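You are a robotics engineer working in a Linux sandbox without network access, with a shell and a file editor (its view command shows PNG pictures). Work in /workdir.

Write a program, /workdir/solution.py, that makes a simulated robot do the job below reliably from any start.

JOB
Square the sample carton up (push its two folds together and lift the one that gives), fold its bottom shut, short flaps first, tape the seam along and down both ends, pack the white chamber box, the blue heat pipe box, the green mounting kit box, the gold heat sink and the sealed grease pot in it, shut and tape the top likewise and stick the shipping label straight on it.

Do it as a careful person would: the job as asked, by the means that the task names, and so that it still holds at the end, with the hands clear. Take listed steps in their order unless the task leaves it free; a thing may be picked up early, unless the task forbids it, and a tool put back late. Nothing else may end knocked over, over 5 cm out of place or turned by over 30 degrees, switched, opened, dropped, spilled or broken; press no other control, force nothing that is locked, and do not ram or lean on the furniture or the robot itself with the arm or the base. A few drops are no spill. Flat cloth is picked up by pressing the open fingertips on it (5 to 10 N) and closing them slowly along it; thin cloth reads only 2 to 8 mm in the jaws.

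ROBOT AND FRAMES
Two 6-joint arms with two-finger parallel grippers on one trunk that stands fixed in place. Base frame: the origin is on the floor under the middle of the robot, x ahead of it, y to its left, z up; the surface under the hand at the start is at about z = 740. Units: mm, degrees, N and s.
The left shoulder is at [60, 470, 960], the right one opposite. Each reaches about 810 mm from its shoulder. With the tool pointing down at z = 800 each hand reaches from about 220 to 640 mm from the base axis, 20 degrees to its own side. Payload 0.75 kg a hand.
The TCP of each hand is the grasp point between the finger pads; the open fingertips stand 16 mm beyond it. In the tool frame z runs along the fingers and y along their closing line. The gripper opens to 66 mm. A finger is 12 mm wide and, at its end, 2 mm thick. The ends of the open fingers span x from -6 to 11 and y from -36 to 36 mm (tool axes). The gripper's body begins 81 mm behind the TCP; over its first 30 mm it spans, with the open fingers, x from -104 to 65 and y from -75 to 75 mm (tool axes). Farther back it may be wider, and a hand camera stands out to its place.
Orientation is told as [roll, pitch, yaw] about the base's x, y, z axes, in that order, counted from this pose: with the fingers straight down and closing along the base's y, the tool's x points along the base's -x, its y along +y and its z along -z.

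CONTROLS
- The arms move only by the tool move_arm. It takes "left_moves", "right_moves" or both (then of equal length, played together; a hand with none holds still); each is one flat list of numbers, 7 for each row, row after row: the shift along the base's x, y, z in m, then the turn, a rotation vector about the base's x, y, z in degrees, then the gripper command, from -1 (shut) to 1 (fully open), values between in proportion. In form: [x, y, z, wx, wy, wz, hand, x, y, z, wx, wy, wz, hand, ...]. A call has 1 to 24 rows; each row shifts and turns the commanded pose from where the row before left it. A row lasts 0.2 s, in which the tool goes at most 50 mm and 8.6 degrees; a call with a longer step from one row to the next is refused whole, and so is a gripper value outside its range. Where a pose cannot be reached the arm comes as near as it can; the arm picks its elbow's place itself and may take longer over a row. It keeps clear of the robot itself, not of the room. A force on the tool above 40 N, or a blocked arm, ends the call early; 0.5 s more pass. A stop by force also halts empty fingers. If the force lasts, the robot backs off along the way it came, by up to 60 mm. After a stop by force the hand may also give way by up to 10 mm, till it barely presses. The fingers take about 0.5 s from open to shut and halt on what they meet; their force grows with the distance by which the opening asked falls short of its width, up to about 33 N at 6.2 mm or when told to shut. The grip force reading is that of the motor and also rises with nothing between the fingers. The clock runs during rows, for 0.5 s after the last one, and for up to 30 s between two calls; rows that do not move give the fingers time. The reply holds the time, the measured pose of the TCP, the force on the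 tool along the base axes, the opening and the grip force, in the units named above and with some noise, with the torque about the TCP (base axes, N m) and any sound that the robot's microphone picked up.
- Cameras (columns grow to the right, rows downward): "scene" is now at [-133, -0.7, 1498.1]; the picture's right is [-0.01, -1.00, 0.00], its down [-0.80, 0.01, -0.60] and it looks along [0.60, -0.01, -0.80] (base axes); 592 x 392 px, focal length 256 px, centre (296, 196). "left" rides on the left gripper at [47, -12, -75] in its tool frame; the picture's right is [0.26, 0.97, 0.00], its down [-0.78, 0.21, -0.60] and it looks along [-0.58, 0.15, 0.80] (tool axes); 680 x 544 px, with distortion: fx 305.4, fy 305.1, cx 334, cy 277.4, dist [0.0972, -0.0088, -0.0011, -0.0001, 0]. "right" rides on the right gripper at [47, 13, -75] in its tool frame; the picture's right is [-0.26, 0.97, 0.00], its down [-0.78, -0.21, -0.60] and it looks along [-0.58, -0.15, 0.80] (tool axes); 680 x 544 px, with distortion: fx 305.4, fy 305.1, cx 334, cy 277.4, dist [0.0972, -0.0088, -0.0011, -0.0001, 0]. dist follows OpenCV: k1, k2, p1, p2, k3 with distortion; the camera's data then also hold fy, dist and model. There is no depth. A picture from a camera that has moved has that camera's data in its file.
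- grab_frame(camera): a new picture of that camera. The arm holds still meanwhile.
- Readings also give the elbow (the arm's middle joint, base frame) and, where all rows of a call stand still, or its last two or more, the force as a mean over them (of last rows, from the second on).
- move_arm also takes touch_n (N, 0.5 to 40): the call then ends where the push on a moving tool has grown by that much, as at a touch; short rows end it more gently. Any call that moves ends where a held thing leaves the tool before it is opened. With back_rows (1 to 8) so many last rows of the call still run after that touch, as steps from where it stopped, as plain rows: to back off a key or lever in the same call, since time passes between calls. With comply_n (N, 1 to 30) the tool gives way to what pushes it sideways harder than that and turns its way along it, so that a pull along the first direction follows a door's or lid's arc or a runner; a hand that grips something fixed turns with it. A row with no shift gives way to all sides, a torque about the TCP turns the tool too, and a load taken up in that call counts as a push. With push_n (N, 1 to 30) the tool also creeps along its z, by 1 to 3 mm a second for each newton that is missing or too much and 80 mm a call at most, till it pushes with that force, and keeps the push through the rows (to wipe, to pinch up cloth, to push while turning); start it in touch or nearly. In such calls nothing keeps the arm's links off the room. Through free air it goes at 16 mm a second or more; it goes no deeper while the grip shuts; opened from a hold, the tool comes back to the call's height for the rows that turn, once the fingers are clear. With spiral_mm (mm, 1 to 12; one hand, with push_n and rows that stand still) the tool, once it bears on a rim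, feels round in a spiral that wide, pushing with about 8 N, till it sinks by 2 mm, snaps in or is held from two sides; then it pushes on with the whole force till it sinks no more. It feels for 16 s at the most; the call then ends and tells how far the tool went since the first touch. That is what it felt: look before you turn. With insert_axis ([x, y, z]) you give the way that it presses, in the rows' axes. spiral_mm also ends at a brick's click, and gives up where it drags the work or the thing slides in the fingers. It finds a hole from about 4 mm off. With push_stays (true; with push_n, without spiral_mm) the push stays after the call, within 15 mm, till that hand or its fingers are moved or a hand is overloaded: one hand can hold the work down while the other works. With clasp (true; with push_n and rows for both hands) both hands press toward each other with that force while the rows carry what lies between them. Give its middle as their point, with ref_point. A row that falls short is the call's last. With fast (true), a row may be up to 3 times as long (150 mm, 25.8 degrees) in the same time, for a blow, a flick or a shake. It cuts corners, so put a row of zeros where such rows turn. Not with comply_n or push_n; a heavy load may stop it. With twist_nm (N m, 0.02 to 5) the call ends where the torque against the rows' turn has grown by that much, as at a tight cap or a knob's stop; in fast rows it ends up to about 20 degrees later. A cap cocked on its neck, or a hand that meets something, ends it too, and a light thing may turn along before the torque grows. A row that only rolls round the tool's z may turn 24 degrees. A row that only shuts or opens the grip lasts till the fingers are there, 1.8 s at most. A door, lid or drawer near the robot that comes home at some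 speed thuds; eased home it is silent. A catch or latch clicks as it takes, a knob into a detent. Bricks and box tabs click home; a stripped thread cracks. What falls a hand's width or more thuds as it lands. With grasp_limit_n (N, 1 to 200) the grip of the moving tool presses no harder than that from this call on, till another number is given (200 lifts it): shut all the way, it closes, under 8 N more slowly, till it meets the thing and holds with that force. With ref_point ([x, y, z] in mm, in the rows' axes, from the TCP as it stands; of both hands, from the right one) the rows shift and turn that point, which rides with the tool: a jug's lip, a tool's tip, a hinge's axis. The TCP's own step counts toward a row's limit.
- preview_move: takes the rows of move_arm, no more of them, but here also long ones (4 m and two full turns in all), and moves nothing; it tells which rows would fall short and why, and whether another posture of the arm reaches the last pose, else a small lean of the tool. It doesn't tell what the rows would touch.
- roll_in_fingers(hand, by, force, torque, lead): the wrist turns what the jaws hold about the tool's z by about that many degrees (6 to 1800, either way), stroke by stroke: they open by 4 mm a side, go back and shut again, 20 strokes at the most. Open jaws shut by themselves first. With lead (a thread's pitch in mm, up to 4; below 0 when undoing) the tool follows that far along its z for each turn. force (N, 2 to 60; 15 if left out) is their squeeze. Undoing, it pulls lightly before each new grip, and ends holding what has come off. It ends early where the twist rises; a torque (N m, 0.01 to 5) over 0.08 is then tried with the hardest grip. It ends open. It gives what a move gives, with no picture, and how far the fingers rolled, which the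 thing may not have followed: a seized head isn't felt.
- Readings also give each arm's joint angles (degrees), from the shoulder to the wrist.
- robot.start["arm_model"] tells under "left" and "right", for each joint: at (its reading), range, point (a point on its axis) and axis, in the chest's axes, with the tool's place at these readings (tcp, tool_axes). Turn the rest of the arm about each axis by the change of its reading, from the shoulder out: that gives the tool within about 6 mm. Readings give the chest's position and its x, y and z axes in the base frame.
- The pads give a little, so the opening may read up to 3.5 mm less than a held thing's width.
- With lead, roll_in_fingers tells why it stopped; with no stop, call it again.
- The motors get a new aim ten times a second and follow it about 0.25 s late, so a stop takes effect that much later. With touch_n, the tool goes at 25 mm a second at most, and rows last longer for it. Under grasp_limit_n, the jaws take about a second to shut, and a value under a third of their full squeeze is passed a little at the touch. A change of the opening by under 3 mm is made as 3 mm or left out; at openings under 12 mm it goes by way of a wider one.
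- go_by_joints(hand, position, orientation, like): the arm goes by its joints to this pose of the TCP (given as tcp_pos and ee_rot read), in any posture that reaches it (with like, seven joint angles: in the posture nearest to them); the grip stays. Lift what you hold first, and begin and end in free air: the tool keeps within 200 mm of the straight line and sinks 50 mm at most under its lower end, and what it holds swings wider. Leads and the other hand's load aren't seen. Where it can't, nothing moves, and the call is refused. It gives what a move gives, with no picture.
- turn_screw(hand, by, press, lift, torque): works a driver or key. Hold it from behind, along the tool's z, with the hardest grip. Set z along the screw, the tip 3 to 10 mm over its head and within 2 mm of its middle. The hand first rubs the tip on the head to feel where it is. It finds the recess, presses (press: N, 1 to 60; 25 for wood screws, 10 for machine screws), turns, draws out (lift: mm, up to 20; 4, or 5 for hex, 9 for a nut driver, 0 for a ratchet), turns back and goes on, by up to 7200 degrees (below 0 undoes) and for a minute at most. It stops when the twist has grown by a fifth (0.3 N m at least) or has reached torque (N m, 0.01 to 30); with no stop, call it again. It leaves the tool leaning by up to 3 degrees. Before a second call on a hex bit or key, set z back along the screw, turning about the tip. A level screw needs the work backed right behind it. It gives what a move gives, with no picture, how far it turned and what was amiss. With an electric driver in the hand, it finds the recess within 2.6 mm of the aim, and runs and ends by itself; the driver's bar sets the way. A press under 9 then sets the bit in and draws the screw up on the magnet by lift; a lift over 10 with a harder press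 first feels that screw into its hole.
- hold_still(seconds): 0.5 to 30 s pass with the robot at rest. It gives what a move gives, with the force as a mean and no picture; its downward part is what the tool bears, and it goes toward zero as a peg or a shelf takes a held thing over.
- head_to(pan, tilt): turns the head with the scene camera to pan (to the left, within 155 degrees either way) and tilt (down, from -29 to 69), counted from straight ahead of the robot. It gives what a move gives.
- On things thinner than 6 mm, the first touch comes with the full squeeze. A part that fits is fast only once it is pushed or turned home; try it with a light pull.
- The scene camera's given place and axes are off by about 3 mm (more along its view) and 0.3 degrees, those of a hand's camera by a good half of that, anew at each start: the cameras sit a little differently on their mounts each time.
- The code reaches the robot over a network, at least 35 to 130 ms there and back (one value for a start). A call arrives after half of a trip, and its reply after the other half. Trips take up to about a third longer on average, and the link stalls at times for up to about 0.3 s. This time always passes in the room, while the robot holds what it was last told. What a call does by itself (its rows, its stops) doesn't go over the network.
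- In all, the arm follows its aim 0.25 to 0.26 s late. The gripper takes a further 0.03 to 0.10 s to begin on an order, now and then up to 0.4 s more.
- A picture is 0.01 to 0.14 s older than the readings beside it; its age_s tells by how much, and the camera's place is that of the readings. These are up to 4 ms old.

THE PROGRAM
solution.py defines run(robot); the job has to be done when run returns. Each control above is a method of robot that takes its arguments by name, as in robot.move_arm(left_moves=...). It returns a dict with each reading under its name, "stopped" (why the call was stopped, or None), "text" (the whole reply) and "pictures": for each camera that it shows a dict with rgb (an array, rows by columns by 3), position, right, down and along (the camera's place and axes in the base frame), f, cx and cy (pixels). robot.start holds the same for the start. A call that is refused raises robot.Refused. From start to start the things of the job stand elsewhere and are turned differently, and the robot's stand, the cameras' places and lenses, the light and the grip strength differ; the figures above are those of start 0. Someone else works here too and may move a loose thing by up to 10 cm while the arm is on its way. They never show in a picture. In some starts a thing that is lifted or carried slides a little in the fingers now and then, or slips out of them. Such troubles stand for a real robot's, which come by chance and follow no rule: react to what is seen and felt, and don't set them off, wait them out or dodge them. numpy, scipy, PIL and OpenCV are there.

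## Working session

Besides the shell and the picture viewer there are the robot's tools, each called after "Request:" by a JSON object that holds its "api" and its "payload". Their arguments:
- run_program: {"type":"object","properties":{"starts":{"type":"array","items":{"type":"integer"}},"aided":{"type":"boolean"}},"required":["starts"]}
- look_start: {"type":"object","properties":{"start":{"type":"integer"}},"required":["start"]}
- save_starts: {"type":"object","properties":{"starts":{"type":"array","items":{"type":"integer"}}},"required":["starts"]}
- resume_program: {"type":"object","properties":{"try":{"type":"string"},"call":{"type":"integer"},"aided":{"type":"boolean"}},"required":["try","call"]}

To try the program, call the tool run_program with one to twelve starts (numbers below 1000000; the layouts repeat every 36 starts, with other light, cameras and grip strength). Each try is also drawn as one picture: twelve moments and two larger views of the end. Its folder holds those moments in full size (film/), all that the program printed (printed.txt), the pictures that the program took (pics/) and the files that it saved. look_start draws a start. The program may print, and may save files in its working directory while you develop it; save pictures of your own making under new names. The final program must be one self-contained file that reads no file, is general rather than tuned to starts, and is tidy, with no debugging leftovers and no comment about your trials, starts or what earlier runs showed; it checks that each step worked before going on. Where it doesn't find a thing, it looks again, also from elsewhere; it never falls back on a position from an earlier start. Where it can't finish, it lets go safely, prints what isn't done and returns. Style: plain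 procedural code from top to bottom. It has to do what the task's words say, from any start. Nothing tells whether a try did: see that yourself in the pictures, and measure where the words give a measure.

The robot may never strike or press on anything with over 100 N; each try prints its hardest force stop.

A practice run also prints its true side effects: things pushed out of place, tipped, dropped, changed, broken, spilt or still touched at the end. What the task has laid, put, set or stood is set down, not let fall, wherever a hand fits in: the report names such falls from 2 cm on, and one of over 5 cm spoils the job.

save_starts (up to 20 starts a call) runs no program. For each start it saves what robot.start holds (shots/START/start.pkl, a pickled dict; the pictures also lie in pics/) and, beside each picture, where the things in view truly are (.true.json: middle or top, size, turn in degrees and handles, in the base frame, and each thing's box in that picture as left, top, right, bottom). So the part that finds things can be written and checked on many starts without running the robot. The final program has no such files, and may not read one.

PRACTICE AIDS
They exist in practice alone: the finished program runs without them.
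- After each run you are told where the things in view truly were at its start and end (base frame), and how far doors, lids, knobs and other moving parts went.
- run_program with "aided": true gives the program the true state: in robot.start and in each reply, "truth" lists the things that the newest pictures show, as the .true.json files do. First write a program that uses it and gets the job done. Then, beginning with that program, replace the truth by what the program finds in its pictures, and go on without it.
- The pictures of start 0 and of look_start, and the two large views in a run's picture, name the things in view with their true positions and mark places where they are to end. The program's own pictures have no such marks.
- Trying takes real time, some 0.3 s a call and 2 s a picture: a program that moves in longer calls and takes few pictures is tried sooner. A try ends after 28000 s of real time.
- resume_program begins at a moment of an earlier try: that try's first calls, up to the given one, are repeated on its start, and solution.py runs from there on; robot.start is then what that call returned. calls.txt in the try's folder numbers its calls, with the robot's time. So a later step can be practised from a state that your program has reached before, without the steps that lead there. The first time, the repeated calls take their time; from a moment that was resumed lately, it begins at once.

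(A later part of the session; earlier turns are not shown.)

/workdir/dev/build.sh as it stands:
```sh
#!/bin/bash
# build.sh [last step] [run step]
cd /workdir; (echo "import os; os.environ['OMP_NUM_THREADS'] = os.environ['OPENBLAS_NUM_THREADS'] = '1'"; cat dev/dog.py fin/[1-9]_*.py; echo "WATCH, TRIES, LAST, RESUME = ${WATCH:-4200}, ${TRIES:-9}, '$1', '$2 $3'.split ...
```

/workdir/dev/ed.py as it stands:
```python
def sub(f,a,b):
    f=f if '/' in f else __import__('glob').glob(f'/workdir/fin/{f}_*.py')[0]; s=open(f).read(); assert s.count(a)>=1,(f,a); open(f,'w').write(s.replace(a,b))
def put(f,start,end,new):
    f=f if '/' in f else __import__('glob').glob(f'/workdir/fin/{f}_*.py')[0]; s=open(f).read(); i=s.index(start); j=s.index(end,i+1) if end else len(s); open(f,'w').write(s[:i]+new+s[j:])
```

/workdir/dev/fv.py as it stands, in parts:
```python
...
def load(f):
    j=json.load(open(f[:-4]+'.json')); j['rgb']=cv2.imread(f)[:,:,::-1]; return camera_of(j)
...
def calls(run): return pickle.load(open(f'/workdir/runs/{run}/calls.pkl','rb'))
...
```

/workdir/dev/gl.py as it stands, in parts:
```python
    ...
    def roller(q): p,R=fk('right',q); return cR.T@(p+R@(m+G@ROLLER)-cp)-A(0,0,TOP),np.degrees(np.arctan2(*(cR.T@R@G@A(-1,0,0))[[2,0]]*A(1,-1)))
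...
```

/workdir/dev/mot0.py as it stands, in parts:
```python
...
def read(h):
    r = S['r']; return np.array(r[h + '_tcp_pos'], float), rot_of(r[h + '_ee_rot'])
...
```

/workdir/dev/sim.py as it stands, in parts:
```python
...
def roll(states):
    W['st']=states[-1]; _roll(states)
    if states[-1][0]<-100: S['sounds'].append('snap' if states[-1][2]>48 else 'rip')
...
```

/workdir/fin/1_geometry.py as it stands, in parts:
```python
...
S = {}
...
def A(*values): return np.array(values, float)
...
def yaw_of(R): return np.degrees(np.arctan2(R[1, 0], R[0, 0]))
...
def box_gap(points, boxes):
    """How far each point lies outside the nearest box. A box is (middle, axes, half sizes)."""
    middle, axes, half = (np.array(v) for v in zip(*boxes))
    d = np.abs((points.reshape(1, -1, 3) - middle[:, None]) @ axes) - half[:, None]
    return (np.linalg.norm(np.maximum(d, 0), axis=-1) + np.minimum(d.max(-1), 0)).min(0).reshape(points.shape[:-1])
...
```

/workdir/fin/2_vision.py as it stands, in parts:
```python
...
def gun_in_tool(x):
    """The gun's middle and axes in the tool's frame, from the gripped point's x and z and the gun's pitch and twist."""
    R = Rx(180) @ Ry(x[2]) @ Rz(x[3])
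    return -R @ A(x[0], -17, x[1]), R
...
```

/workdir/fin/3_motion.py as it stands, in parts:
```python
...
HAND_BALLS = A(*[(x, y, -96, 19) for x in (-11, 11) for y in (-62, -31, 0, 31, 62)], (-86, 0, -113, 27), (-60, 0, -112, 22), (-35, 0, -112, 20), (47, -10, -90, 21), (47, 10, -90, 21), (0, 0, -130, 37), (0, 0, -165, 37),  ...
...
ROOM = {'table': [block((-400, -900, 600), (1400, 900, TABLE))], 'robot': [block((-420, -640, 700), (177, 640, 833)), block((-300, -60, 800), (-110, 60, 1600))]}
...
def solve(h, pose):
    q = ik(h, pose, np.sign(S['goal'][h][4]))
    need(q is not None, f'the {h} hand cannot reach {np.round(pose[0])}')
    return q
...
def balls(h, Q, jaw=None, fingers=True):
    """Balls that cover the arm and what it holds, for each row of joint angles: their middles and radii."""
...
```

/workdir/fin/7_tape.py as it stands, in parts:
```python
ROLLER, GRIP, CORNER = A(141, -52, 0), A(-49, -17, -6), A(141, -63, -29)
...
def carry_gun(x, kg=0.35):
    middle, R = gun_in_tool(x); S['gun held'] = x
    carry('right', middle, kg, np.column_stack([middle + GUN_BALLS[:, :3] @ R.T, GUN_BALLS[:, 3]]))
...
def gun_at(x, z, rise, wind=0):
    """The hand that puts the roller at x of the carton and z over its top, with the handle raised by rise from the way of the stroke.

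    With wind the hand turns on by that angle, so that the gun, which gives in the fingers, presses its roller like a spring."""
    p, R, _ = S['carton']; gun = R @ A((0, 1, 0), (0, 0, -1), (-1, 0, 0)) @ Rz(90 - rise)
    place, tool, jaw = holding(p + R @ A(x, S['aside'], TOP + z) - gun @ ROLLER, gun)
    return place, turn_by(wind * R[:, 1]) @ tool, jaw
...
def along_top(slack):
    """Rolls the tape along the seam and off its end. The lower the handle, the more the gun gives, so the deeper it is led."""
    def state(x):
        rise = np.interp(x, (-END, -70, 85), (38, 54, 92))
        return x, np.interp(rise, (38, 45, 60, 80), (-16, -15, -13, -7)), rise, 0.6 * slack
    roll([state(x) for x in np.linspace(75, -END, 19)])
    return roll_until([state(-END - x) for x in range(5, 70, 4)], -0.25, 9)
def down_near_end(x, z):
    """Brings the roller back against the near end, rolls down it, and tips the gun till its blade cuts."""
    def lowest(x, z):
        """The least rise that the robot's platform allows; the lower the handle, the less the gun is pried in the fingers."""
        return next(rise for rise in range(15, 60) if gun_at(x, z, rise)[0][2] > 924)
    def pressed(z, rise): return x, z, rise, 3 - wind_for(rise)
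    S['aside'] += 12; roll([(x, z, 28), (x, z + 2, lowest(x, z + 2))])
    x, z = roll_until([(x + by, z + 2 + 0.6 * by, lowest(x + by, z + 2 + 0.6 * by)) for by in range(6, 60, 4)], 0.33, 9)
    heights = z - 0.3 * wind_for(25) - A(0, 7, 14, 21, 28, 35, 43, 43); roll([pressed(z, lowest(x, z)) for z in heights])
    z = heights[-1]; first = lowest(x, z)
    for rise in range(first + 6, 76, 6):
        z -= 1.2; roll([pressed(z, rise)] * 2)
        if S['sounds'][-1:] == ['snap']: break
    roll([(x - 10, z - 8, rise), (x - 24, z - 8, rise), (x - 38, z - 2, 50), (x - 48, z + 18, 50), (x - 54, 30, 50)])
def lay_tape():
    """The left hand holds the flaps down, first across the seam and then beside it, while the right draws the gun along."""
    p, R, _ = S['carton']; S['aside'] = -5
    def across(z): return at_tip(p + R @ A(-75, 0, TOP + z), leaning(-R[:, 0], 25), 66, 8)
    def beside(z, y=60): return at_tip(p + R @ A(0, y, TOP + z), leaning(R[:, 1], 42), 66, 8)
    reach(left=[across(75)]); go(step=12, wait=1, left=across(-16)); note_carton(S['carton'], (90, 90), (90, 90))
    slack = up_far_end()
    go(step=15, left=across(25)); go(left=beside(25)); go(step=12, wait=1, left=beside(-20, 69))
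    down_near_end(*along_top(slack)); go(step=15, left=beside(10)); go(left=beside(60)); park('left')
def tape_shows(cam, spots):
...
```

```bash
cd /workdir; cat > dev/t23.py <<'E'
exec(open('/workdir/dev/fv.py').read())
state=pickle.load(open('/workdir/runs/034_start26/ck_tape_top.pkl','rb'))[0]; S.update(state); S['jaw']['right']=0
print(S['carton'][0],yaw_of(S['carton'][1]))
C=calls('034_start26'); carry_gun(A(-54,-4,-9,-1)); S['aside']=7
for st in [(-125,-10,17,0),(-125,-15,19,-9),(-125,-56,33,-13),(-125,-60,50,-16),(-135,-68,50,0),(-149,-68,50,0),(-163,-62,50,0),(-173,-42,50,0),(-179,30,50,0),(-121,-63,44,0),(-135,-63,44,0),(-149,-57,50,0),(-159,-37,50,0)]:
    m,r=balls('right',solve('right',gun_at(*st))); g=box_gap(m,ROOM['robot'])[0]-r; k=g.argmin(); p,R=gun_at(*st)[:2]
    gm,G=gun_in_tool(S['gun held']); roller=p+R@(gm+G@ROLLER)
    print(st,'min',round(g[k]),'ball',k-len(HAND_BALLS)-10,'roller',roller.round(),'tcp z',round(p[2]))
E
python3 dev/t23.py
```

```text
[344.   15.5 792.6] -20.05558481074131
(-125, -10, 17, 0) min 7 ball -19 roller [229.  65. 835.] tcp z 926
(-125, -15, 19, -9) min 10 ball -19 roller [241.  61. 859.] tcp z 927
(-125, -56, 33, -13) min 6 ball -19 roller [254.  56. 825.] tcp z 925
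(-125, -60, 50, -16) min 39 ball -19 roller [270.  50. 819.] tcp z 957
(-135, -68, 50, 0) min 4 ball 10 roller [220.  68. 777.] tcp z 949
(-149, -68, 50, 0) min -9 ball 10 roller [206.  73. 777.] tcp z 949
(-163, -62, 50, 0) min -23 ball 10 roller [193.  78. 783.] tcp z 955
(-173, -42, 50, 0) min -23 ball 11 roller [184.  81. 803.] tcp z 975
(-179, 30, 50, 0) min 30 ball 11 roller [178.  83. 875.] tcp z 1047
(-121, -63, 44, 0) min 11 ball 9 roller [233.  64. 782.] tcp z 943
(-135, -63, 44, 0) min -1 ball 10 roller [220.  68. 782.] tcp z 943
(-149, -57, 50, 0) min -9 ball 10 roller [206.  73. 788.] tcp z 960
(-159, -37, 50, 0) min -10 ball 11 roller [197.  77. 808.] tcp z 980
```

```bash
cd /workdir; python3 - <<'E'
exec(open('dev/ed.py').read())
sub('7',"    roll([(x - 10, z - 8, rise), (x - 24, z - 8, rise), (x - 38, z - 2, 50), (x - 48, z + 18, 50), (x - 54, 30, 50)])","    roll([(*state, -slack) for state in ((x - 8, z - 5, rise), (x - 18, z - 2, 46), (x - 22, z + 10, 44), (x - 26, z + 35, 44), (x - 34, 30, 44))])")
sub('7',"def down_near_end(x, z):","def down_near_end(x, z, slack):")
sub('7',"along_top(slack))","along_top(slack), slack)")
E
export OMP_NUM_THREADS=1 OPENBLAS_NUM_THREADS=1; FF=23 timeout 200 python3 dev/sim.py 13 2>&1 | cut -c1-300 | head -1; TRIES=2 dev/build.sh
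```

```text
0 t368 n178 p38 cpu5 whL0[460,395] blL0[360,270]   FAIL tape_bottom: the tape was not cut @need
```

Request:
{"api": "run_program", "payload": {"starts": [13,8,1,0,7,10,12,14,17,20,27,31], "aided": true}}

```text
start 13: the program ran to its end; ended at 522 s after 275 calls; force stops 0; side effects: none; picture: runs/036_start13/film.png
truly, at the start (base frame, mm): white chamber box middle [225.0, 400.0, 754.0], turned 96.0 degrees; sample carton inside top [287.0, 63.0, 828.0], turned -89.0 degrees; blue heat pipe box middle [465.0, 500.0, 753.0], turned -79.0 degrees; green mounting kit box middle [555.0, 153.0, 755.0], turned 170.0 degrees; gold heat sink middle [601.0, 249.0, 755.0], turned -105.0 degrees; sealed grease pot middle [406.0, 262.0, 757.0], turned -85.0 degrees; shipping label middle [602.0, -248.0, 815.0], turned -111.0 degrees; sample carton back wall middle [335.0, -106.0, 752.0], turned to 178.0 degrees (shut 90.0, open 0.0); sample carton back top flap middle [429.0, -104.0, 752.0], turned to 0.0 degrees (shut 90.0, open 0.0); sample carton back bottom flap middle [242.0, -108.0, 752.0], turned to 0.0 degrees (shut 90.0, open 0.0); sample carton left wall middle [331.0, 99.0, 749.0], turned to 2.0 degrees (shut 90.0, open 0.0); sample carton front top flap middle [426.0, 66.0, 742.0], turned to 0.0 degrees (shut 90.0, open 0.0); sample carton left top flap middle [421.0, 101.0, 749.0], turned to 0.0 degrees (shut 90.0, open 0.0); sample carton front bottom flap middle [238.0, 62.0, 742.0], turned to 0.0 degrees (shut 90.0, open 0.0); sample carton left bottom flap middle [241.0, 97.0, 749.0], turned to 0.0 degrees (shut 90.0, open 0.0); red tape gun middle [369.0, -331.0, 769.0], turned 10.0 degrees
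truly, at the end (base frame, mm): sample carton middle [305.0, -135.0, 876.0], turned -24.0 degrees; white chamber box middle [225.0, 400.0, 754.0], turned 96.0 degrees; sample carton inside top [340.0, -56.0, 921.0], turned -24.0 degrees; blue heat pipe box middle [465.0, 500.0, 753.0], turned -79.0 degrees; green mounting kit box middle [555.0, 153.0, 755.0], turned 170.0 degrees; gold heat sink middle [601.0, 249.0, 755.0], turned -105.0 degrees; sealed grease pot middle [331.0, 468.0, 757.0], turned -161.0 degrees; shipping label middle [602.0, -248.0, 815.0], turned -111.0 degrees; sample carton front bottom flap middle [323.0, -96.0, 927.0], turned to 90.2 degrees (shut 90.0, open 0.0); red tape gun middle [374.0, -325.0, 769.0], turned 10.0 degrees; sample carton right bottom flap middle [413.0, -88.0, 923.0], turned to 90.0 degrees (shut 90.0, open 0.0); sample carton right wall middle [452.0, -105.0, 876.0], turned to 89.5 degrees (shut 90.0, open 0.0); sample carton front top flap middle [306.0, -134.0, 783.0], turned to 1.7 degrees (shut 90.0, open 0.0); sample carton left bottom flap middle [269.0, -25.0, 923.0], turned to 90.0 degrees (shut 90.0, open 0.0); sample carton back bottom flap middle [359.0, -17.0, 927.0], turned to 90.3 degrees (shut 90.0, open 0.0); sample carton right top flap middle [452.0, -105.0, 787.0], turned to 0.0 degrees (shut 90.0, open 0.0)
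truly, parts that move: sample carton back wall turns from 90 (shut) to 0 (open) degrees: 178 at the start, 45 to 178 on the way, 90 at the end; sample carton back top flap turns from 90 (shut) to 0 (open) degrees: 0 at the start, -0.9 to 0.2 on the way, -0.7 at the end; sample carton back bottom flap turns from 90 (shut) to 0 (open) degrees: 0 at the start, -1.5 to 90.3 on the way, 90.3 at the end; sample carton left wall turns from 90 (shut) to 0 (open) degrees: 2 at the start, 2 to 135 on the way, 89.5 at the end; sample carton front top flap turns from 90 (shut) to 0 (open) degrees: 0 at the start, 0 to 4.4 on the way, 1.7 at the end; sample carton left top flap turns from 90 (shut) to 0 (open) degrees: 0 at the start, 0 to 0 on the way, -0 at the end; sample carton front bottom flap turns from 90 (shut) to 0 (open) degrees: 0 at the start, -1.5 to 90.3 on the way, 90.2 at the end; sample carton left bottom flap turns from 90 (shut) to 0 (open) degrees: 0 at the start, 0 to 142.9 on the way, 90 at the end

start 8: the program ran to its end; ended at 163 s after 97 calls; force stops 0; side effects: none; picture: runs/036_start8/film.png
truly, at the start (base frame, mm): white chamber box middle [329.0, 368.0, 754.0], turned 151.0 degrees; sample carton inside top [300.0, 12.0, 828.0], turned -75.0 degrees; blue heat pipe box middle [574.0, 148.0, 753.0], turned 68.0 degrees; green mounting kit box middle [487.0, 307.0, 755.0], turned -82.0 degrees; gold heat sink middle [347.0, 254.0, 755.0], turned -98.0 degrees; sealed grease pot middle [421.0, 259.0, 757.0], turned -7.0 degrees; shipping label middle [633.0, -328.0, 815.0], turned -55.0 degrees; sample carton back wall middle [386.0, -141.0, 752.0], turned to 178.0 degrees (shut 90.0, open 0.0); sample carton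 back bottom flap middle [295.0, -164.0, 752.0], turned to 0.0 degrees (shut 90.0, open 0.0); sample carton back top flap middle [477.0, -117.0, 752.0], turned to 0.0 degrees (shut 90.0, open 0.0); sample carton front bottom flap middle [252.0, 0.0, 742.0], turned to 0.0 degrees (shut 90.0, open 0.0); sample carton left wall middle [334.0, 58.0, 749.0], turned to 2.0 degrees (shut 90.0, open 0.0); sample carton left bottom flap middle [247.0, 35.0, 749.0], turned to 0.0 degrees (shut 90.0, open 0.0); sample carton front top flap middle [434.0, 47.0, 742.0], turned to 0.0 degrees (shut 90.0, open 0.0); sample carton left top flap middle [421.0, 80.0, 749.0], turned to 0.0 degrees (shut 90.0, open 0.0); red tape gun middle [369.0, -381.0, 769.0], turned 10.0 degrees
truly, at the end (base frame, mm): white chamber box middle [309.0, 465.0, 754.0], turned 139.0 degrees; sample carton inside top [300.0, 12.0, 828.0], turned -75.0 degrees; blue heat pipe box middle [575.0, 148.0, 753.0], turned 75.0 degrees; green mounting kit box middle [487.0, 307.0, 755.0], turned -82.0 degrees; gold heat sink middle [406.0, 398.0, 755.0], turned 31.0 degrees; sealed grease pot middle [421.0, 259.0, 757.0], turned -7.0 degrees; shipping label middle [633.0, -328.0, 815.0], turned -55.0 degrees; red tape gun middle [369.0, -381.0, 769.0], turned 10.0 degrees; sample carton right bottom flap middle [308.0, -197.0, 745.0], turned to -0.0 degrees (shut 90.0, open 0.0); sample carton back bottom flap middle [295.0, -164.0, 752.0], turned to 0.0 degrees (shut 90.0, open 0.0); sample carton right wall middle [395.0, -175.0, 745.0], turned to 2.0 degrees (shut 90.0, open 0.0); sample carton back wall middle [386.0, -141.0, 752.0], turned to 178.0 degrees (shut 90.0, open 0.0); sample carton right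 top flap middle [482.0, -152.0, 745.0], turned to -0.0 degrees (shut 90.0, open 0.0); sample carton back top flap middle [477.0, -117.0, 752.0], turned to 0.0 degrees (shut 90.0, open 0.0); label feeder middle [654.0, -313.0, 777.0], turned -55.0 degrees; sample carton left top flap middle [421.0, 80.0, 749.0], turned to 0.0 degrees (shut 90.0, open 0.0)
truly, parts that move: sample carton back wall turns from 90 (shut) to 0 (open) degrees: 178 at the start, 178 to 178 on the way, 178 at the end; sample carton back bottom flap turns from 90 (shut) to 0 (open) degrees: 0 at the start, 0 to 0 on the way, 0 at the end; sample carton back top flap turns from 90 (shut) to 0 (open) degrees: 0 at the start, 0 to 0 on the way, 0 at the end; sample carton front bottom flap turns from 90 (shut) to 0 (open) degrees: 0 at the start, 0 to 0 on the way, 0 at the end; sample carton left wall turns from 90 (shut) to 0 (open) degrees: 2 at the start, 2 to 2 on the way, 2 at the end; sample carton left bottom flap turns from 90 (shut) to 0 (open) degrees: 0 at the start, 0 to 0 on the way, 0 at the end; sample carton front top flap turns from 90 (shut) to 0 (open) degrees: 0 at the start, 0 to 0 on the way, 0 at the end; sample carton left top flap turns from 90 (shut) to 0 (open) degrees: 0 at the start, 0 to 0 on the way, 0 at the end

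start 1: the program ran to its end; ended at 610 s after 321 calls; force stops 0; side effects: none; picture: runs/036_start1/film.png
truly, at the start (base frame, mm): sample carton middle [287.0, 6.0, 742.0], turned -90.0 degrees; white chamber box middle [241.0, 279.0, 754.0], turned -63.0 degrees; sample carton inside top [243.0, 6.0, 828.0], turned -90.0 degrees; blue heat pipe box middle [404.0, 230.0, 753.0], turned -85.0 degrees; green mounting kit box middle [534.0, -57.0, 755.0], turned -15.0 degrees; gold heat sink middle [331.0, 183.0, 755.0], turned -87.0 degrees; sealed grease pot middle [481.0, 207.0, 757.0], turned -32.0 degrees; shipping label middle [689.0, -315.0, 815.0], turned -78.0 degrees; sample carton back top flap middle [381.0, -164.0, 752.0], turned to 0.0 degrees (shut 90.0, open 0.0); sample carton front top flap middle [381.0, 6.0, 742.0], turned to 0.0 degrees (shut 90.0, open 0.0); sample carton back wall middle [287.0, -163.0, 752.0], turned to 178.0 degrees (shut 90.0, open 0.0); sample carton left top flap middle [377.0, 41.0, 749.0], turned to 0.0 degrees (shut 90.0, open 0.0); sample carton left wall middle [287.0, 42.0, 749.0], turned to 2.0 degrees (shut 90.0, open 0.0); sample carton back bottom flap middle [193.0, -163.0, 752.0], turned to 0.0 degrees (shut 90.0, open 0.0); sample carton left bottom flap middle [197.0, 42.0, 749.0], turned to 0.0 degrees (shut 90.0, open 0.0); red tape gun middle [369.0, -431.0, 769.0], turned 10.0 degrees
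truly, at the end (base frame, mm): sample carton middle [315.0, -129.0, 876.0], turned -24.0 degrees; white chamber box middle [330.0, 471.0, 754.0], turned 1.0 degrees; sample carton inside top [350.0, -49.0, 921.0], turned -24.0 degrees; blue heat pipe box middle [357.0, 373.0, 753.0], turned 1.0 degrees; green mounting kit box middle [570.0, -203.0, 755.0], turned 0.0 degrees; gold heat sink middle [510.0, 396.0, 755.0], turned 91.0 degrees; sealed grease pot middle [433.0, 471.0, 757.0], turned -160.0 degrees; shipping label middle [689.0, -315.0, 815.0], turned -78.0 degrees; red tape gun middle [371.0, -425.0, 769.0], turned 12.0 degrees; sample carton front bottom flap middle [332.0, -89.0, 927.0], turned to 90.0 degrees (shut 90.0, open 0.0); sample carton right bottom flap middle [424.0, -81.0, 923.0], turned to 90.0 degrees (shut 90.0, open 0.0); sample carton right wall middle [463.0, -99.0, 876.0], turned to 88.8 degrees (shut 90.0, open 0.0); sample carton front top flap middle [315.0, -128.0, 783.0], turned to 1.2 degrees (shut 90.0, open 0.0); sample carton left bottom flap middle [279.0, -19.0, 923.0], turned to 90.0 degrees (shut 90.0, open 0.0); sample carton back bottom flap middle [370.0, -11.0, 927.0], turned to 90.3 degrees (shut 90.0, open 0.0); sample carton back wall middle [388.0, 29.0, 876.0], turned to 91.2 degrees (shut 90.0, open 0.0)
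truly, parts that move: sample carton back top flap turns from 90 (shut) to 0 (open) degrees: 0 at the start, -2.7 to 0.6 on the way, -0.3 at the end; sample carton front top flap turns from 90 (shut) to 0 (open) degrees: 0 at the start, 0 to 2.8 on the way, 1.2 at the end; sample carton back wall turns from 90 (shut) to 0 (open) degrees: 178 at the start, 45 to 178 on the way, 91.2 at the end; sample carton left top flap turns from 90 (shut) to 0 (open) degrees: 0 at the start, 0 to 0 on the way, 0 at the end; sample carton left wall turns from 90 (shut) to 0 (open) degrees: 2 at the start, 2 to 135 on the way, 88.8 at the end; sample carton back bottom flap turns from 90 (shut) to 0 (open) degrees: 0 at the start, 0 to 90.3 on the way, 90.3 at the end; sample carton left bottom flap turns from 90 (shut) to 0 (open) degrees: 0 at the start, 0 to 146.4 on the way, 90 at the end; sample carton front bottom flap turns from 90 (shut) to 0 (open) degrees: 0 at the start, 0 to 90.3 on the way, 90 at the end

start 0: the program ran to its end; ended at 1094 s after 534 calls; force stops 5, the hardest at 57 N; side effects: none; picture: runs/036_start0/film.png
truly, at the start (base frame, mm): sample carton middle [404.0, -34.0, 742.0], turned -72.0 degrees; white chamber box middle [250.0, 243.0, 754.0], turned -126.0 degrees; sample carton inside top [362.0, -47.0, 828.0], turned -72.0 degrees; blue heat pipe box middle [433.0, 216.0, 753.0], turned -177.0 degrees; green mounting kit box middle [607.0, -48.0, 755.0], turned -88.0 degrees; gold heat sink middle [363.0, 372.0, 755.0], turned -146.0 degrees; sealed grease pot middle [579.0, 124.0, 757.0], turned -157.0 degrees; shipping label middle [605.0, -424.0, 815.0], turned -77.0 degrees; sample carton front bottom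 flap middle [315.0, -62.0, 742.0], turned to 0.0 degrees (shut 90.0, open 0.0); sample carton back bottom flap middle [367.0, -224.0, 752.0], turned to 0.0 degrees (shut 90.0, open 0.0); sample carton left bottom flap middle [308.0, -28.0, 749.0], turned to 0.0 degrees (shut 90.0, open 0.0); sample carton back wall middle [456.0, -195.0, 752.0], turned to 178.0 degrees (shut 90.0, open 0.0); sample carton left wall middle [394.0, 0.0, 749.0], turned to 2.0 degrees (shut 90.0, open 0.0); sample carton front top flap middle [494.0, -5.0, 742.0], turned to 0.0 degrees (shut 90.0, open 0.0); sample carton left top flap middle [479.0, 27.0, 749.0], turned to 0.0 degrees (shut 90.0, open 0.0); sample carton back top flap middle [546.0, -167.0, 752.0], turned to 0.0 degrees (shut 90.0, open 0.0)
truly, at the end (base frame, mm): sample carton middle [319.0, -70.0, 792.0], turned 159.0 degrees; shipping label middle [344.0, -29.0, 847.0], turned 68.0 degrees; red tape gun middle [378.0, -481.0, 769.0], turned 7.0 degrees; sample carton back top flap middle [367.0, 51.0, 844.0], turned to 88.2 degrees (shut 90.0, open 0.0); sample carton front top flap middle [335.0, -30.0, 844.0], turned to 88.2 degrees (shut 90.0, open 0.0); sample carton back wall middle [383.0, 91.0, 792.0], turned to 89.8 degrees (shut 90.0, open 0.0); sample carton right top flap middle [278.0, 39.0, 839.0], turned to 89.6 degrees (shut 90.0, open 0.0); label feeder middle [631.0, -418.0, 777.0], turned -77.0 degrees; sample carton left top flap middle [424.0, -18.0, 839.0], turned to 89.6 degrees (shut 90.0, open 0.0); sample carton right wall middle [238.0, 55.0, 792.0], turned to 90.2 degrees (shut 90.0, open 0.0)
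truly, parts that move: sample carton front bottom flap turns from 90 (shut) to 0 (open) degrees: 0 at the start, -1 to 90.3 on the way, 90 at the end; sample carton back bottom flap turns from 90 (shut) to 0 (open) degrees: 0 at the start, -1.1 to 90.3 on the way, 90 at the end; sample carton left bottom flap turns from 90 (shut) to 0 (open) degrees: 0 at the start, 0 to 150.8 on the way, 89.7 at the end; sample carton back wall turns from 90 (shut) to 0 (open) degrees: 178 at the start, 45 to 178 on the way, 89.8 at the end; sample carton left wall turns from 90 (shut) to 0 (open) degrees: 2 at the start, 2 to 135 on the way, 90.2 at the end; sample carton front top flap turns from 90 (shut) to 0 (open) degrees: 0 at the start, -81.6 to 90.3 on the way, 88.2 at the end; sample carton left top flap turns from 90 (shut) to 0 (open) degrees: 0 at the start, 0 to 112.9 on the way, 89.6 at the end; sample carton back top flap turns from 90 (shut) to 0 (open) degrees: 0 at the start, -81.1 to 90.3 on the way, 88.2 at the end

start 7: the program ran to its end; ended at 883 s after 452 calls; force stops 2, the hardest at 55 N; side effects: none; picture: runs/036_start7/film.png
truly, at the start (base frame, mm): sample carton middle [329.0, 23.0, 742.0], turned -89.0 degrees; white chamber box middle [307.0, 324.0, 754.0], turned 23.0 degrees; sample carton inside top [284.0, 23.0, 828.0], turned -89.0 degrees; blue heat pipe box middle [480.0, 264.0, 753.0], turned 9.0 degrees; green mounting kit box middle [548.0, 170.0, 755.0], turned 68.0 degrees; gold heat sink middle [578.0, 65.0, 755.0], turned 107.0 degrees; sealed grease pot middle [425.0, 375.0, 757.0], turned -141.0 degrees; shipping label middle [599.0, -303.0, 815.0], turned -118.0 degrees; sample carton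 left wall middle [329.0, 58.0, 749.0], turned to 2.0 degrees (shut 90.0, open 0.0); sample carton back wall middle [331.0, -147.0, 752.0], turned to 178.0 degrees (shut 90.0, open 0.0); sample carton front bottom flap middle [235.0, 22.0, 742.0], turned to 0.0 degrees (shut 90.0, open 0.0); sample carton left bottom flap middle [239.0, 57.0, 749.0], turned to 0.0 degrees (shut 90.0, open 0.0); sample carton back bottom flap middle [237.0, -148.0, 752.0], turned to 0.0 degrees (shut 90.0, open 0.0); sample carton front top flap middle [423.0, 24.0, 742.0], turned to 0.0 degrees (shut 90.0, open 0.0); sample carton left top flap middle [419.0, 59.0, 749.0], turned to 0.0 degrees (shut 90.0, open 0.0); sample carton back top flap middle [424.0, -146.0, 752.0], turned to 0.0 degrees (shut 90.0, open 0.0)
truly, at the end (base frame, mm): sample carton middle [322.0, -69.0, 792.0], turned 161.0 degrees; shipping label middle [334.0, -21.0, 847.0], turned 71.0 degrees; red tape gun middle [385.0, -425.0, 769.0], turned 8.0 degrees; sample carton back top flap middle [359.0, 56.0, 845.0], turned to 87.4 degrees (shut 90.0, open 0.0); sample carton back wall middle [373.0, 97.0, 792.0], turned to 91.9 degrees (shut 90.0, open 0.0); sample carton front top flap middle [336.0, -28.0, 845.0], turned to 87.8 degrees (shut 90.0, open 0.0); sample carton right top flap middle [274.0, 41.0, 839.0], turned to 89.7 degrees (shut 90.0, open 0.0); label feeder middle [622.0, -316.0, 777.0], turned -118.0 degrees; sample carton left top flap middle [421.0, -13.0, 839.0], turned to 89.7 degrees (shut 90.0, open 0.0); sample carton right wall middle [232.0, 54.0, 792.0], turned to 88.1 degrees (shut 90.0, open 0.0)
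truly, parts that move: sample carton left wall turns from 90 (shut) to 0 (open) degrees: 2 at the start, 2 to 135 on the way, 88.1 at the end; sample carton back wall turns from 90 (shut) to 0 (open) degrees: 178 at the start, 45 to 178 on the way, 91.9 at the end; sample carton front bottom flap turns from 90 (shut) to 0 (open) degrees: 0 at the start, 0 to 90.3 on the way, 90 at the end; sample carton left bottom flap turns from 90 (shut) to 0 (open) degrees: 0 at the start, 0 to 147.6 on the way, 89.7 at the end; sample carton back bottom flap turns from 90 (shut) to 0 (open) degrees: 0 at the start, 0 to 90.3 on the way, 90 at the end; sample carton front top flap turns from 90 (shut) to 0 (open) degrees: 0 at the start, -78.9 to 90.2 on the way, 87.8 at the end; sample carton left top flap turns from 90 (shut) to 0 (open) degrees: 0 at the start, -0.2 to 113.6 on the way, 89.7 at the end; sample carton back top flap turns from 90 (shut) to 0 (open) degrees: 0 at the start, -82.1 to 90.3 on the way, 87.4 at the end

start 10: the program ran to its end; ended at 1008 s after 481 calls; force stops 0; side effects: none; picture: runs/036_start10/film.png
truly, at the start (base frame, mm): sample carton middle [324.0, -42.0, 742.0], turned -86.0 degrees; white chamber box middle [272.0, 257.0, 754.0], turned 48.0 degrees; sample carton inside top [280.0, -45.0, 828.0], turned -86.0 degrees; blue heat pipe box middle [614.0, 69.0, 753.0], turned 72.0 degrees; green mounting kit box middle [309.0, 142.0, 755.0], turned 115.0 degrees; gold heat sink middle [519.0, 330.0, 755.0], turned -31.0 degrees; sealed grease pot middle [449.0, 146.0, 757.0], turned -135.0 degrees; shipping label middle [575.0, -333.0, 815.0], turned -91.0 degrees; sample carton left wall middle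 [322.0, -7.0, 749.0], turned to 2.0 degrees (shut 90.0, open 0.0); sample carton left bottom flap middle [232.0, -13.0, 749.0], turned to 0.0 degrees (shut 90.0, open 0.0); sample carton front bottom flap middle [231.0, -48.0, 742.0], turned to 0.0 degrees (shut 90.0, open 0.0); sample carton back wall middle [335.0, -212.0, 752.0], turned to 178.0 degrees (shut 90.0, open 0.0); sample carton back bottom flap middle [241.0, -218.0, 752.0], turned to 0.0 degrees (shut 90.0, open 0.0); sample carton left top flap middle [412.0, -2.0, 749.0], turned to 0.0 degrees (shut 90.0, open 0.0); sample carton front top flap middle [418.0, -37.0, 742.0], turned to 0.0 degrees (shut 90.0, open 0.0); sample carton back top flap middle [429.0, -206.0, 752.0], turned to 0.0 degrees (shut 90.0, open 0.0)
truly, at the end (base frame, mm): sample carton middle [324.0, -84.0, 792.0], turned 161.0 degrees; shipping label middle [339.0, -44.0, 845.0], turned 73.0 degrees; red tape gun middle [379.0, -485.0, 769.0], turned 9.0 degrees; sample carton front top flap middle [338.0, -43.0, 843.0], turned to 90.3 degrees (shut 90.0, open 0.0); label feeder middle [601.0, -334.0, 777.0], turned -91.0 degrees; sample carton back top flap middle [365.0, 40.0, 843.0], turned to 90.1 degrees (shut 90.0, open 0.0); sample carton back wall middle [379.0, 81.0, 792.0], turned to 90.8 degrees (shut 90.0, open 0.0); sample carton right top flap middle [277.0, 25.0, 839.0], turned to 90.0 degrees (shut 90.0, open 0.0); sample carton left top flap middle [426.0, -28.0, 839.0], turned to 90.0 degrees (shut 90.0, open 0.0); sample carton right wall middle [237.0, 39.0, 792.0], turned to 89.2 degrees (shut 90.0, open 0.0); sample carton left wall middle [467.0, -41.0, 792.0], turned to 89.2 degrees (shut 90.0,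 open 0.0)
truly, parts that move: sample carton left wall turns from 90 (shut) to 0 (open) degrees: 2 at the start, 2 to 135 on the way, 89.2 at the end; sample carton left bottom flap turns from 90 (shut) to 0 (open) degrees: 0 at the start, 0 to 147.3 on the way, 89.7 at the end; sample carton front bottom flap turns from 90 (shut) to 0 (open) degrees: 0 at the start, 0 to 90.3 on the way, 90 at the end; sample carton back wall turns from 90 (shut) to 0 (open) degrees: 178 at the start, 45 to 178 on the way, 90.8 at the end; sample carton back bottom flap turns from 90 (shut) to 0 (open) degrees: 0 at the start, -0.1 to 90.3 on the way, 90 at the end; sample carton left top flap turns from 90 (shut) to 0 (open) degrees: 0 at the start, -0.1 to 112.7 on the way, 90 at the end; sample carton front top flap turns from 90 (shut) to 0 (open) degrees: 0 at the start, -79.2 to 90.3 on the way, 90.3 at the end; sample carton back top flap turns from 90 (shut) to 0 (open) degrees: 0 at the start, -82 to 90.3 on the way, 90.1 at the end

start 12: the program ran to its end; ended at 549 s after 295 calls; force stops 0; side effects: none; picture: runs/036_start12/film.png
truly, at the start (base frame, mm): sample carton middle [405.0, -95.0, 742.0], turned -90.0 degrees; white chamber box middle [307.0, 148.0, 754.0], turned -104.0 degrees; sample carton inside top [360.0, -95.0, 828.0], turned -90.0 degrees; blue heat pipe box middle [346.0, 300.0, 753.0], turned -56.0 degrees; green mounting kit box middle [633.0, -178.0, 755.0], turned -169.0 degrees; gold heat sink middle [600.0, -34.0, 755.0], turned -32.0 degrees; sealed grease pot middle [645.0, 92.0, 757.0], turned -96.0 degrees; shipping label middle [620.0, -445.0, 815.0], turned -90.0 degrees; sample carton back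 wall middle [405.0, -265.0, 752.0], turned to 178.0 degrees (shut 90.0, open 0.0); sample carton back bottom flap middle [311.0, -265.0, 752.0], turned to 0.0 degrees (shut 90.0, open 0.0); sample carton back top flap middle [499.0, -265.0, 752.0], turned to 0.0 degrees (shut 90.0, open 0.0); sample carton left bottom flap middle [315.0, -60.0, 749.0], turned to 0.0 degrees (shut 90.0, open 0.0); sample carton left wall middle [405.0, -60.0, 749.0], turned to 2.0 degrees (shut 90.0, open 0.0); sample carton front bottom flap middle [311.0, -95.0, 742.0], turned to 0.0 degrees (shut 90.0, open 0.0); sample carton front top flap middle [499.0, -95.0, 742.0], turned to 0.0 degrees (shut 90.0, open 0.0); sample carton left top flap middle [495.0, -60.0, 749.0], turned to 0.0 degrees (shut 90.0, open 0.0)
truly, at the end (base frame, mm): sample carton middle [310.0, -47.0, 876.0], turned -60.0 degrees; white chamber box middle [336.0, 297.0, 754.0], turned 0.0 degrees; blue heat pipe box middle [332.0, 396.0, 753.0], turned 0.0 degrees; green mounting kit box middle [633.0, -178.0, 755.0], turned -169.0 degrees; gold heat sink middle [600.0, -34.0, 755.0], turned -32.0 degrees; sealed grease pot middle [487.0, 396.0, 757.0], turned -45.0 degrees; shipping label middle [620.0, -445.0, 815.0], turned -90.0 degrees; sample carton left wall middle [323.0, 102.0, 876.0], turned to 89.8 degrees (shut 90.0, open 0.0); sample carton left bottom flap middle [345.0, 65.0, 925.0], turned to 87.6 degrees (shut 90.0, open 0.0); sample carton right wall middle [446.0, -108.0, 876.0], turned to 89.8 degrees (shut 90.0, open 0.0); sample carton right bottom flap middle [424.0, -71.0, 924.0], turned to 88.7 degrees (shut 90.0, open 0.0); red tape gun middle [418.0, -529.0, 769.0], turned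 11.0 degrees; sample carton front bottom flap middle [339.0, -29.0, 953.0], turned to 53.3 degrees (shut 90.0, open 0.0); sample carton back bottom flap middle [430.0, 23.0, 953.0], turned to 53.4 degrees (shut 90.0, open 0.0); sample carton left top flap middle [323.0, 102.0, 787.0], turned to -0.0 degrees (shut 90.0, open 0.0); sample carton right top flap middle [446.0, -108.0, 787.0], turned to 0.0 degrees (shut 90.0, open 0.0)
truly, parts that move: sample carton back wall turns from 90 (shut) to 0 (open) degrees: 178 at the start, 45 to 178 on the way, 90.2 at the end; sample carton back bottom flap turns from 90 (shut) to 0 (open) degrees: 0 at the start, 0 to 90.3 on the way, 53.4 at the end; sample carton back top flap turns from 90 (shut) to 0 (open) degrees: 0 at the start, -1.2 to 2.1 on the way, 1.7 at the end; sample carton left bottom flap turns from 90 (shut) to 0 (open) degrees: 0 at the start, 0 to 146.8 on the way, 87.6 at the end; sample carton left wall turns from 90 (shut) to 0 (open) degrees: 2 at the start, 2 to 135 on the way, 89.8 at the end; sample carton front bottom flap turns from 90 (shut) to 0 (open) degrees: 0 at the start, 0 to 90.3 on the way, 53.3 at the end; sample carton front top flap turns from 90 (shut) to 0 (open) degrees: 0 at the start, -0.8 to 3.1 on the way, 0.7 at the end; sample carton left top flap turns from 90 (shut) to 0 (open) degrees: 0 at the start, 0 to 0 on the way, -0 at the end

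start 14: the program ran to its end; ended at 1020 s after 523 calls; force stops 0; side effects: none; picture: runs/036_start14/film.png
truly, at the start (base frame, mm): sample carton middle [336.0, -89.0, 742.0], turned -90.0 degrees; white chamber box middle [304.0, 242.0, 754.0], turned -48.0 degrees; sample carton inside top [291.0, -89.0, 828.0], turned -90.0 degrees; blue heat pipe box middle [379.0, 133.0, 753.0], turned 170.0 degrees; green mounting kit box middle [453.0, 252.0, 755.0], turned 25.0 degrees; gold heat sink middle [546.0, -4.0, 755.0], turned 96.0 degrees; sealed grease pot middle [245.0, 135.0, 757.0], turned 64.0 degrees; shipping label middle [588.0, -340.0, 815.0], turned -87.0 degrees; sample carton back wall middle [335.0, -259.0, 752.0], turned to 178.0 degrees (shut 90.0, open 0.0); sample carton back top flap middle [429.0, -260.0, 752.0], turned to 0.0 degrees (shut 90.0, open 0.0); sample carton back bottom flap middle [241.0, -259.0, 752.0], turned to 0.0 degrees (shut 90.0, open 0.0); sample carton front top flap middle [430.0, -90.0, 742.0], turned to 0.0 degrees (shut 90.0, open 0.0); sample carton left wall middle [336.0, -54.0, 749.0], turned to 2.0 degrees (shut 90.0, open 0.0); sample carton left top flap middle [426.0, -55.0, 749.0], turned to 0.0 degrees (shut 90.0, open 0.0); sample carton front bottom flap middle [242.0, -89.0, 742.0], turned to 0.0 degrees (shut 90.0, open 0.0); sample carton left bottom flap middle [246.0, -54.0, 749.0], turned to 0.0 degrees (shut 90.0, open 0.0)
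truly, at the end (base frame, mm): sample carton middle [330.0, -75.0, 792.0], turned 159.0 degrees; shipping label middle [338.0, -36.0, 845.0], turned 66.0 degrees; red tape gun middle [370.0, -476.0, 769.0], turned 12.0 degrees; sample carton back top flap middle [371.0, 49.0, 843.0], turned to 90.0 degrees (shut 90.0, open 0.0); sample carton back wall middle [386.0, 89.0, 792.0], turned to 92.1 degrees (shut 90.0, open 0.0); sample carton front top flap middle [346.0, -35.0, 843.0], turned to 90.0 degrees (shut 90.0, open 0.0); sample carton right top flap middle [285.0, 36.0, 839.0], turned to 89.7 degrees (shut 90.0, open 0.0); label feeder middle [614.0, -338.0, 777.0], turned -87.0 degrees; sample carton right wall middle [244.0, 50.0, 792.0], turned to 87.9 degrees (shut 90.0, open 0.0); sample carton left top flap middle [431.0, -22.0, 839.0], turned to 89.7 degrees (shut 90.0, open 0.0)
truly, parts that move: sample carton back wall turns from 90 (shut) to 0 (open) degrees: 178 at the start, 45 to 178 on the way, 92.1 at the end; sample carton back top flap turns from 90 (shut) to 0 (open) degrees: 0 at the start, -81 to 90.3 on the way, 90 at the end; sample carton back bottom flap turns from 90 (shut) to 0 (open) degrees: 0 at the start, -0.4 to 90.3 on the way, 90 at the end; sample carton front top flap turns from 90 (shut) to 0 (open) degrees: 0 at the start, -82.6 to 90 on the way, 90 at the end; sample carton left wall turns from 90 (shut) to 0 (open) degrees: 2 at the start, 2 to 135 on the way, 87.9 at the end; sample carton left top flap turns from 90 (shut) to 0 (open) degrees: 0 at the start, 0 to 111.2 on the way, 89.7 at the end; sample carton front bottom flap turns from 90 (shut) to 0 (open) degrees: 0 at the start, -0.3 to 90.3 on the way,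 90 at the end; sample carton left bottom flap turns from 90 (shut) to 0 (open) degrees: 0 at the start, 0 to 148.3 on the way, 89.7 at the end

start 17: the program ran to its end; ended at 917 s after 456 calls; force stops 0; side effects: none; picture: runs/036_start17/film.png
truly, at the start (base frame, mm): sample carton middle [301.0, 62.0, 742.0], turned -83.0 degrees; white chamber box middle [251.0, 279.0, 754.0], turned 73.0 degrees; sample carton inside top [257.0, 57.0, 828.0], turned -83.0 degrees; blue heat pipe box middle [445.0, 312.0, 753.0], turned -87.0 degrees; green mounting kit box middle [557.0, 6.0, 755.0], turned 6.0 degrees; gold heat sink middle [355.0, 296.0, 755.0], turned -61.0 degrees; sealed grease pot middle [349.0, 391.0, 757.0], turned -117.0 degrees; shipping label middle [620.0, -253.0, 815.0], turned -104.0 degrees; red tape gun middle [369.0, -381.0, 769.0], turned 10.0 degrees; sample carton left top flap middle [387.0, 107.0, 749.0], turned to 0.0 degrees (shut 90.0, open 0.0); sample carton left wall middle [297.0, 97.0, 749.0], turned to 2.0 degrees (shut 90.0, open 0.0); sample carton left bottom flap middle [208.0, 86.0, 749.0], turned to 0.0 degrees (shut 90.0, open 0.0); sample carton front top flap middle [394.0, 73.0, 742.0], turned to 0.0 degrees (shut 90.0, open 0.0)
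truly, at the end (base frame, mm): sample carton middle [316.0, -69.0, 792.0], turned 158.0 degrees; shipping label middle [331.0, -29.0, 845.0], turned -113.0 degrees; red tape gun middle [380.0, -379.0, 769.0], turned 11.0 degrees; sample carton back top flap middle [359.0, 54.0, 843.0], turned to 90.0 degrees (shut 90.0, open 0.0); sample carton back wall middle [375.0, 94.0, 792.0], turned to 92.1 degrees (shut 90.0, open 0.0); sample carton right top flap middle [273.0, 43.0, 839.0], turned to 89.7 degrees (shut 90.0, open 0.0); sample carton front top flap middle [332.0, -29.0, 843.0], turned to 89.8 degrees (shut 90.0, open 0.0); sample carton right wall middle [232.0, 58.0, 792.0], turned to 87.9 degrees (shut 90.0, open 0.0); sample carton left top flap middle [418.0, -18.0, 839.0], turned to 89.7 degrees (shut 90.0, open 0.0); label feeder middle [645.0, -259.0, 777.0], turned -104.0 degrees
truly, parts that move: sample carton left top flap turns from 90 (shut) to 0 (open) degrees: 0 at the start, 0 to 113.6 on the way, 89.7 at the end; sample carton left wall turns from 90 (shut) to 0 (open) degrees: 2 at the start, 2 to 135 on the way, 87.9 at the end; sample carton left bottom flap turns from 90 (shut) to 0 (open) degrees: 0 at the start, 0 to 148.2 on the way, 89.7 at the end; sample carton front top flap turns from 90 (shut) to 0 (open) degrees: 0 at the start, -82.4 to 89.8 on the way, 89.8 at the end; sample carton back wall turns from 90 (shut) to 0 (open) degrees: 178 at the start, 45 to 178 on the way, 92.1 at the end; sample carton back bottom flap turns from 90 (shut) to 0 (open) degrees: 0 at the start, 0 to 90.3 on the way, 90 at the end; sample carton back top flap turns from 90 (shut) to 0 (open) degrees: 0 at the start, -83.1 to 90.3 on the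 way, 90 at the end; sample carton front bottom flap turns from 90 (shut) to 0 (open) degrees: 0 at the start, 0 to 90.3 on the way, 90 at the end

start 20: the program ran to its end; ended at 1018 s after 492 calls; force stops 1, the hardest at 40 N; side effects: none; picture: runs/036_start20/film.png
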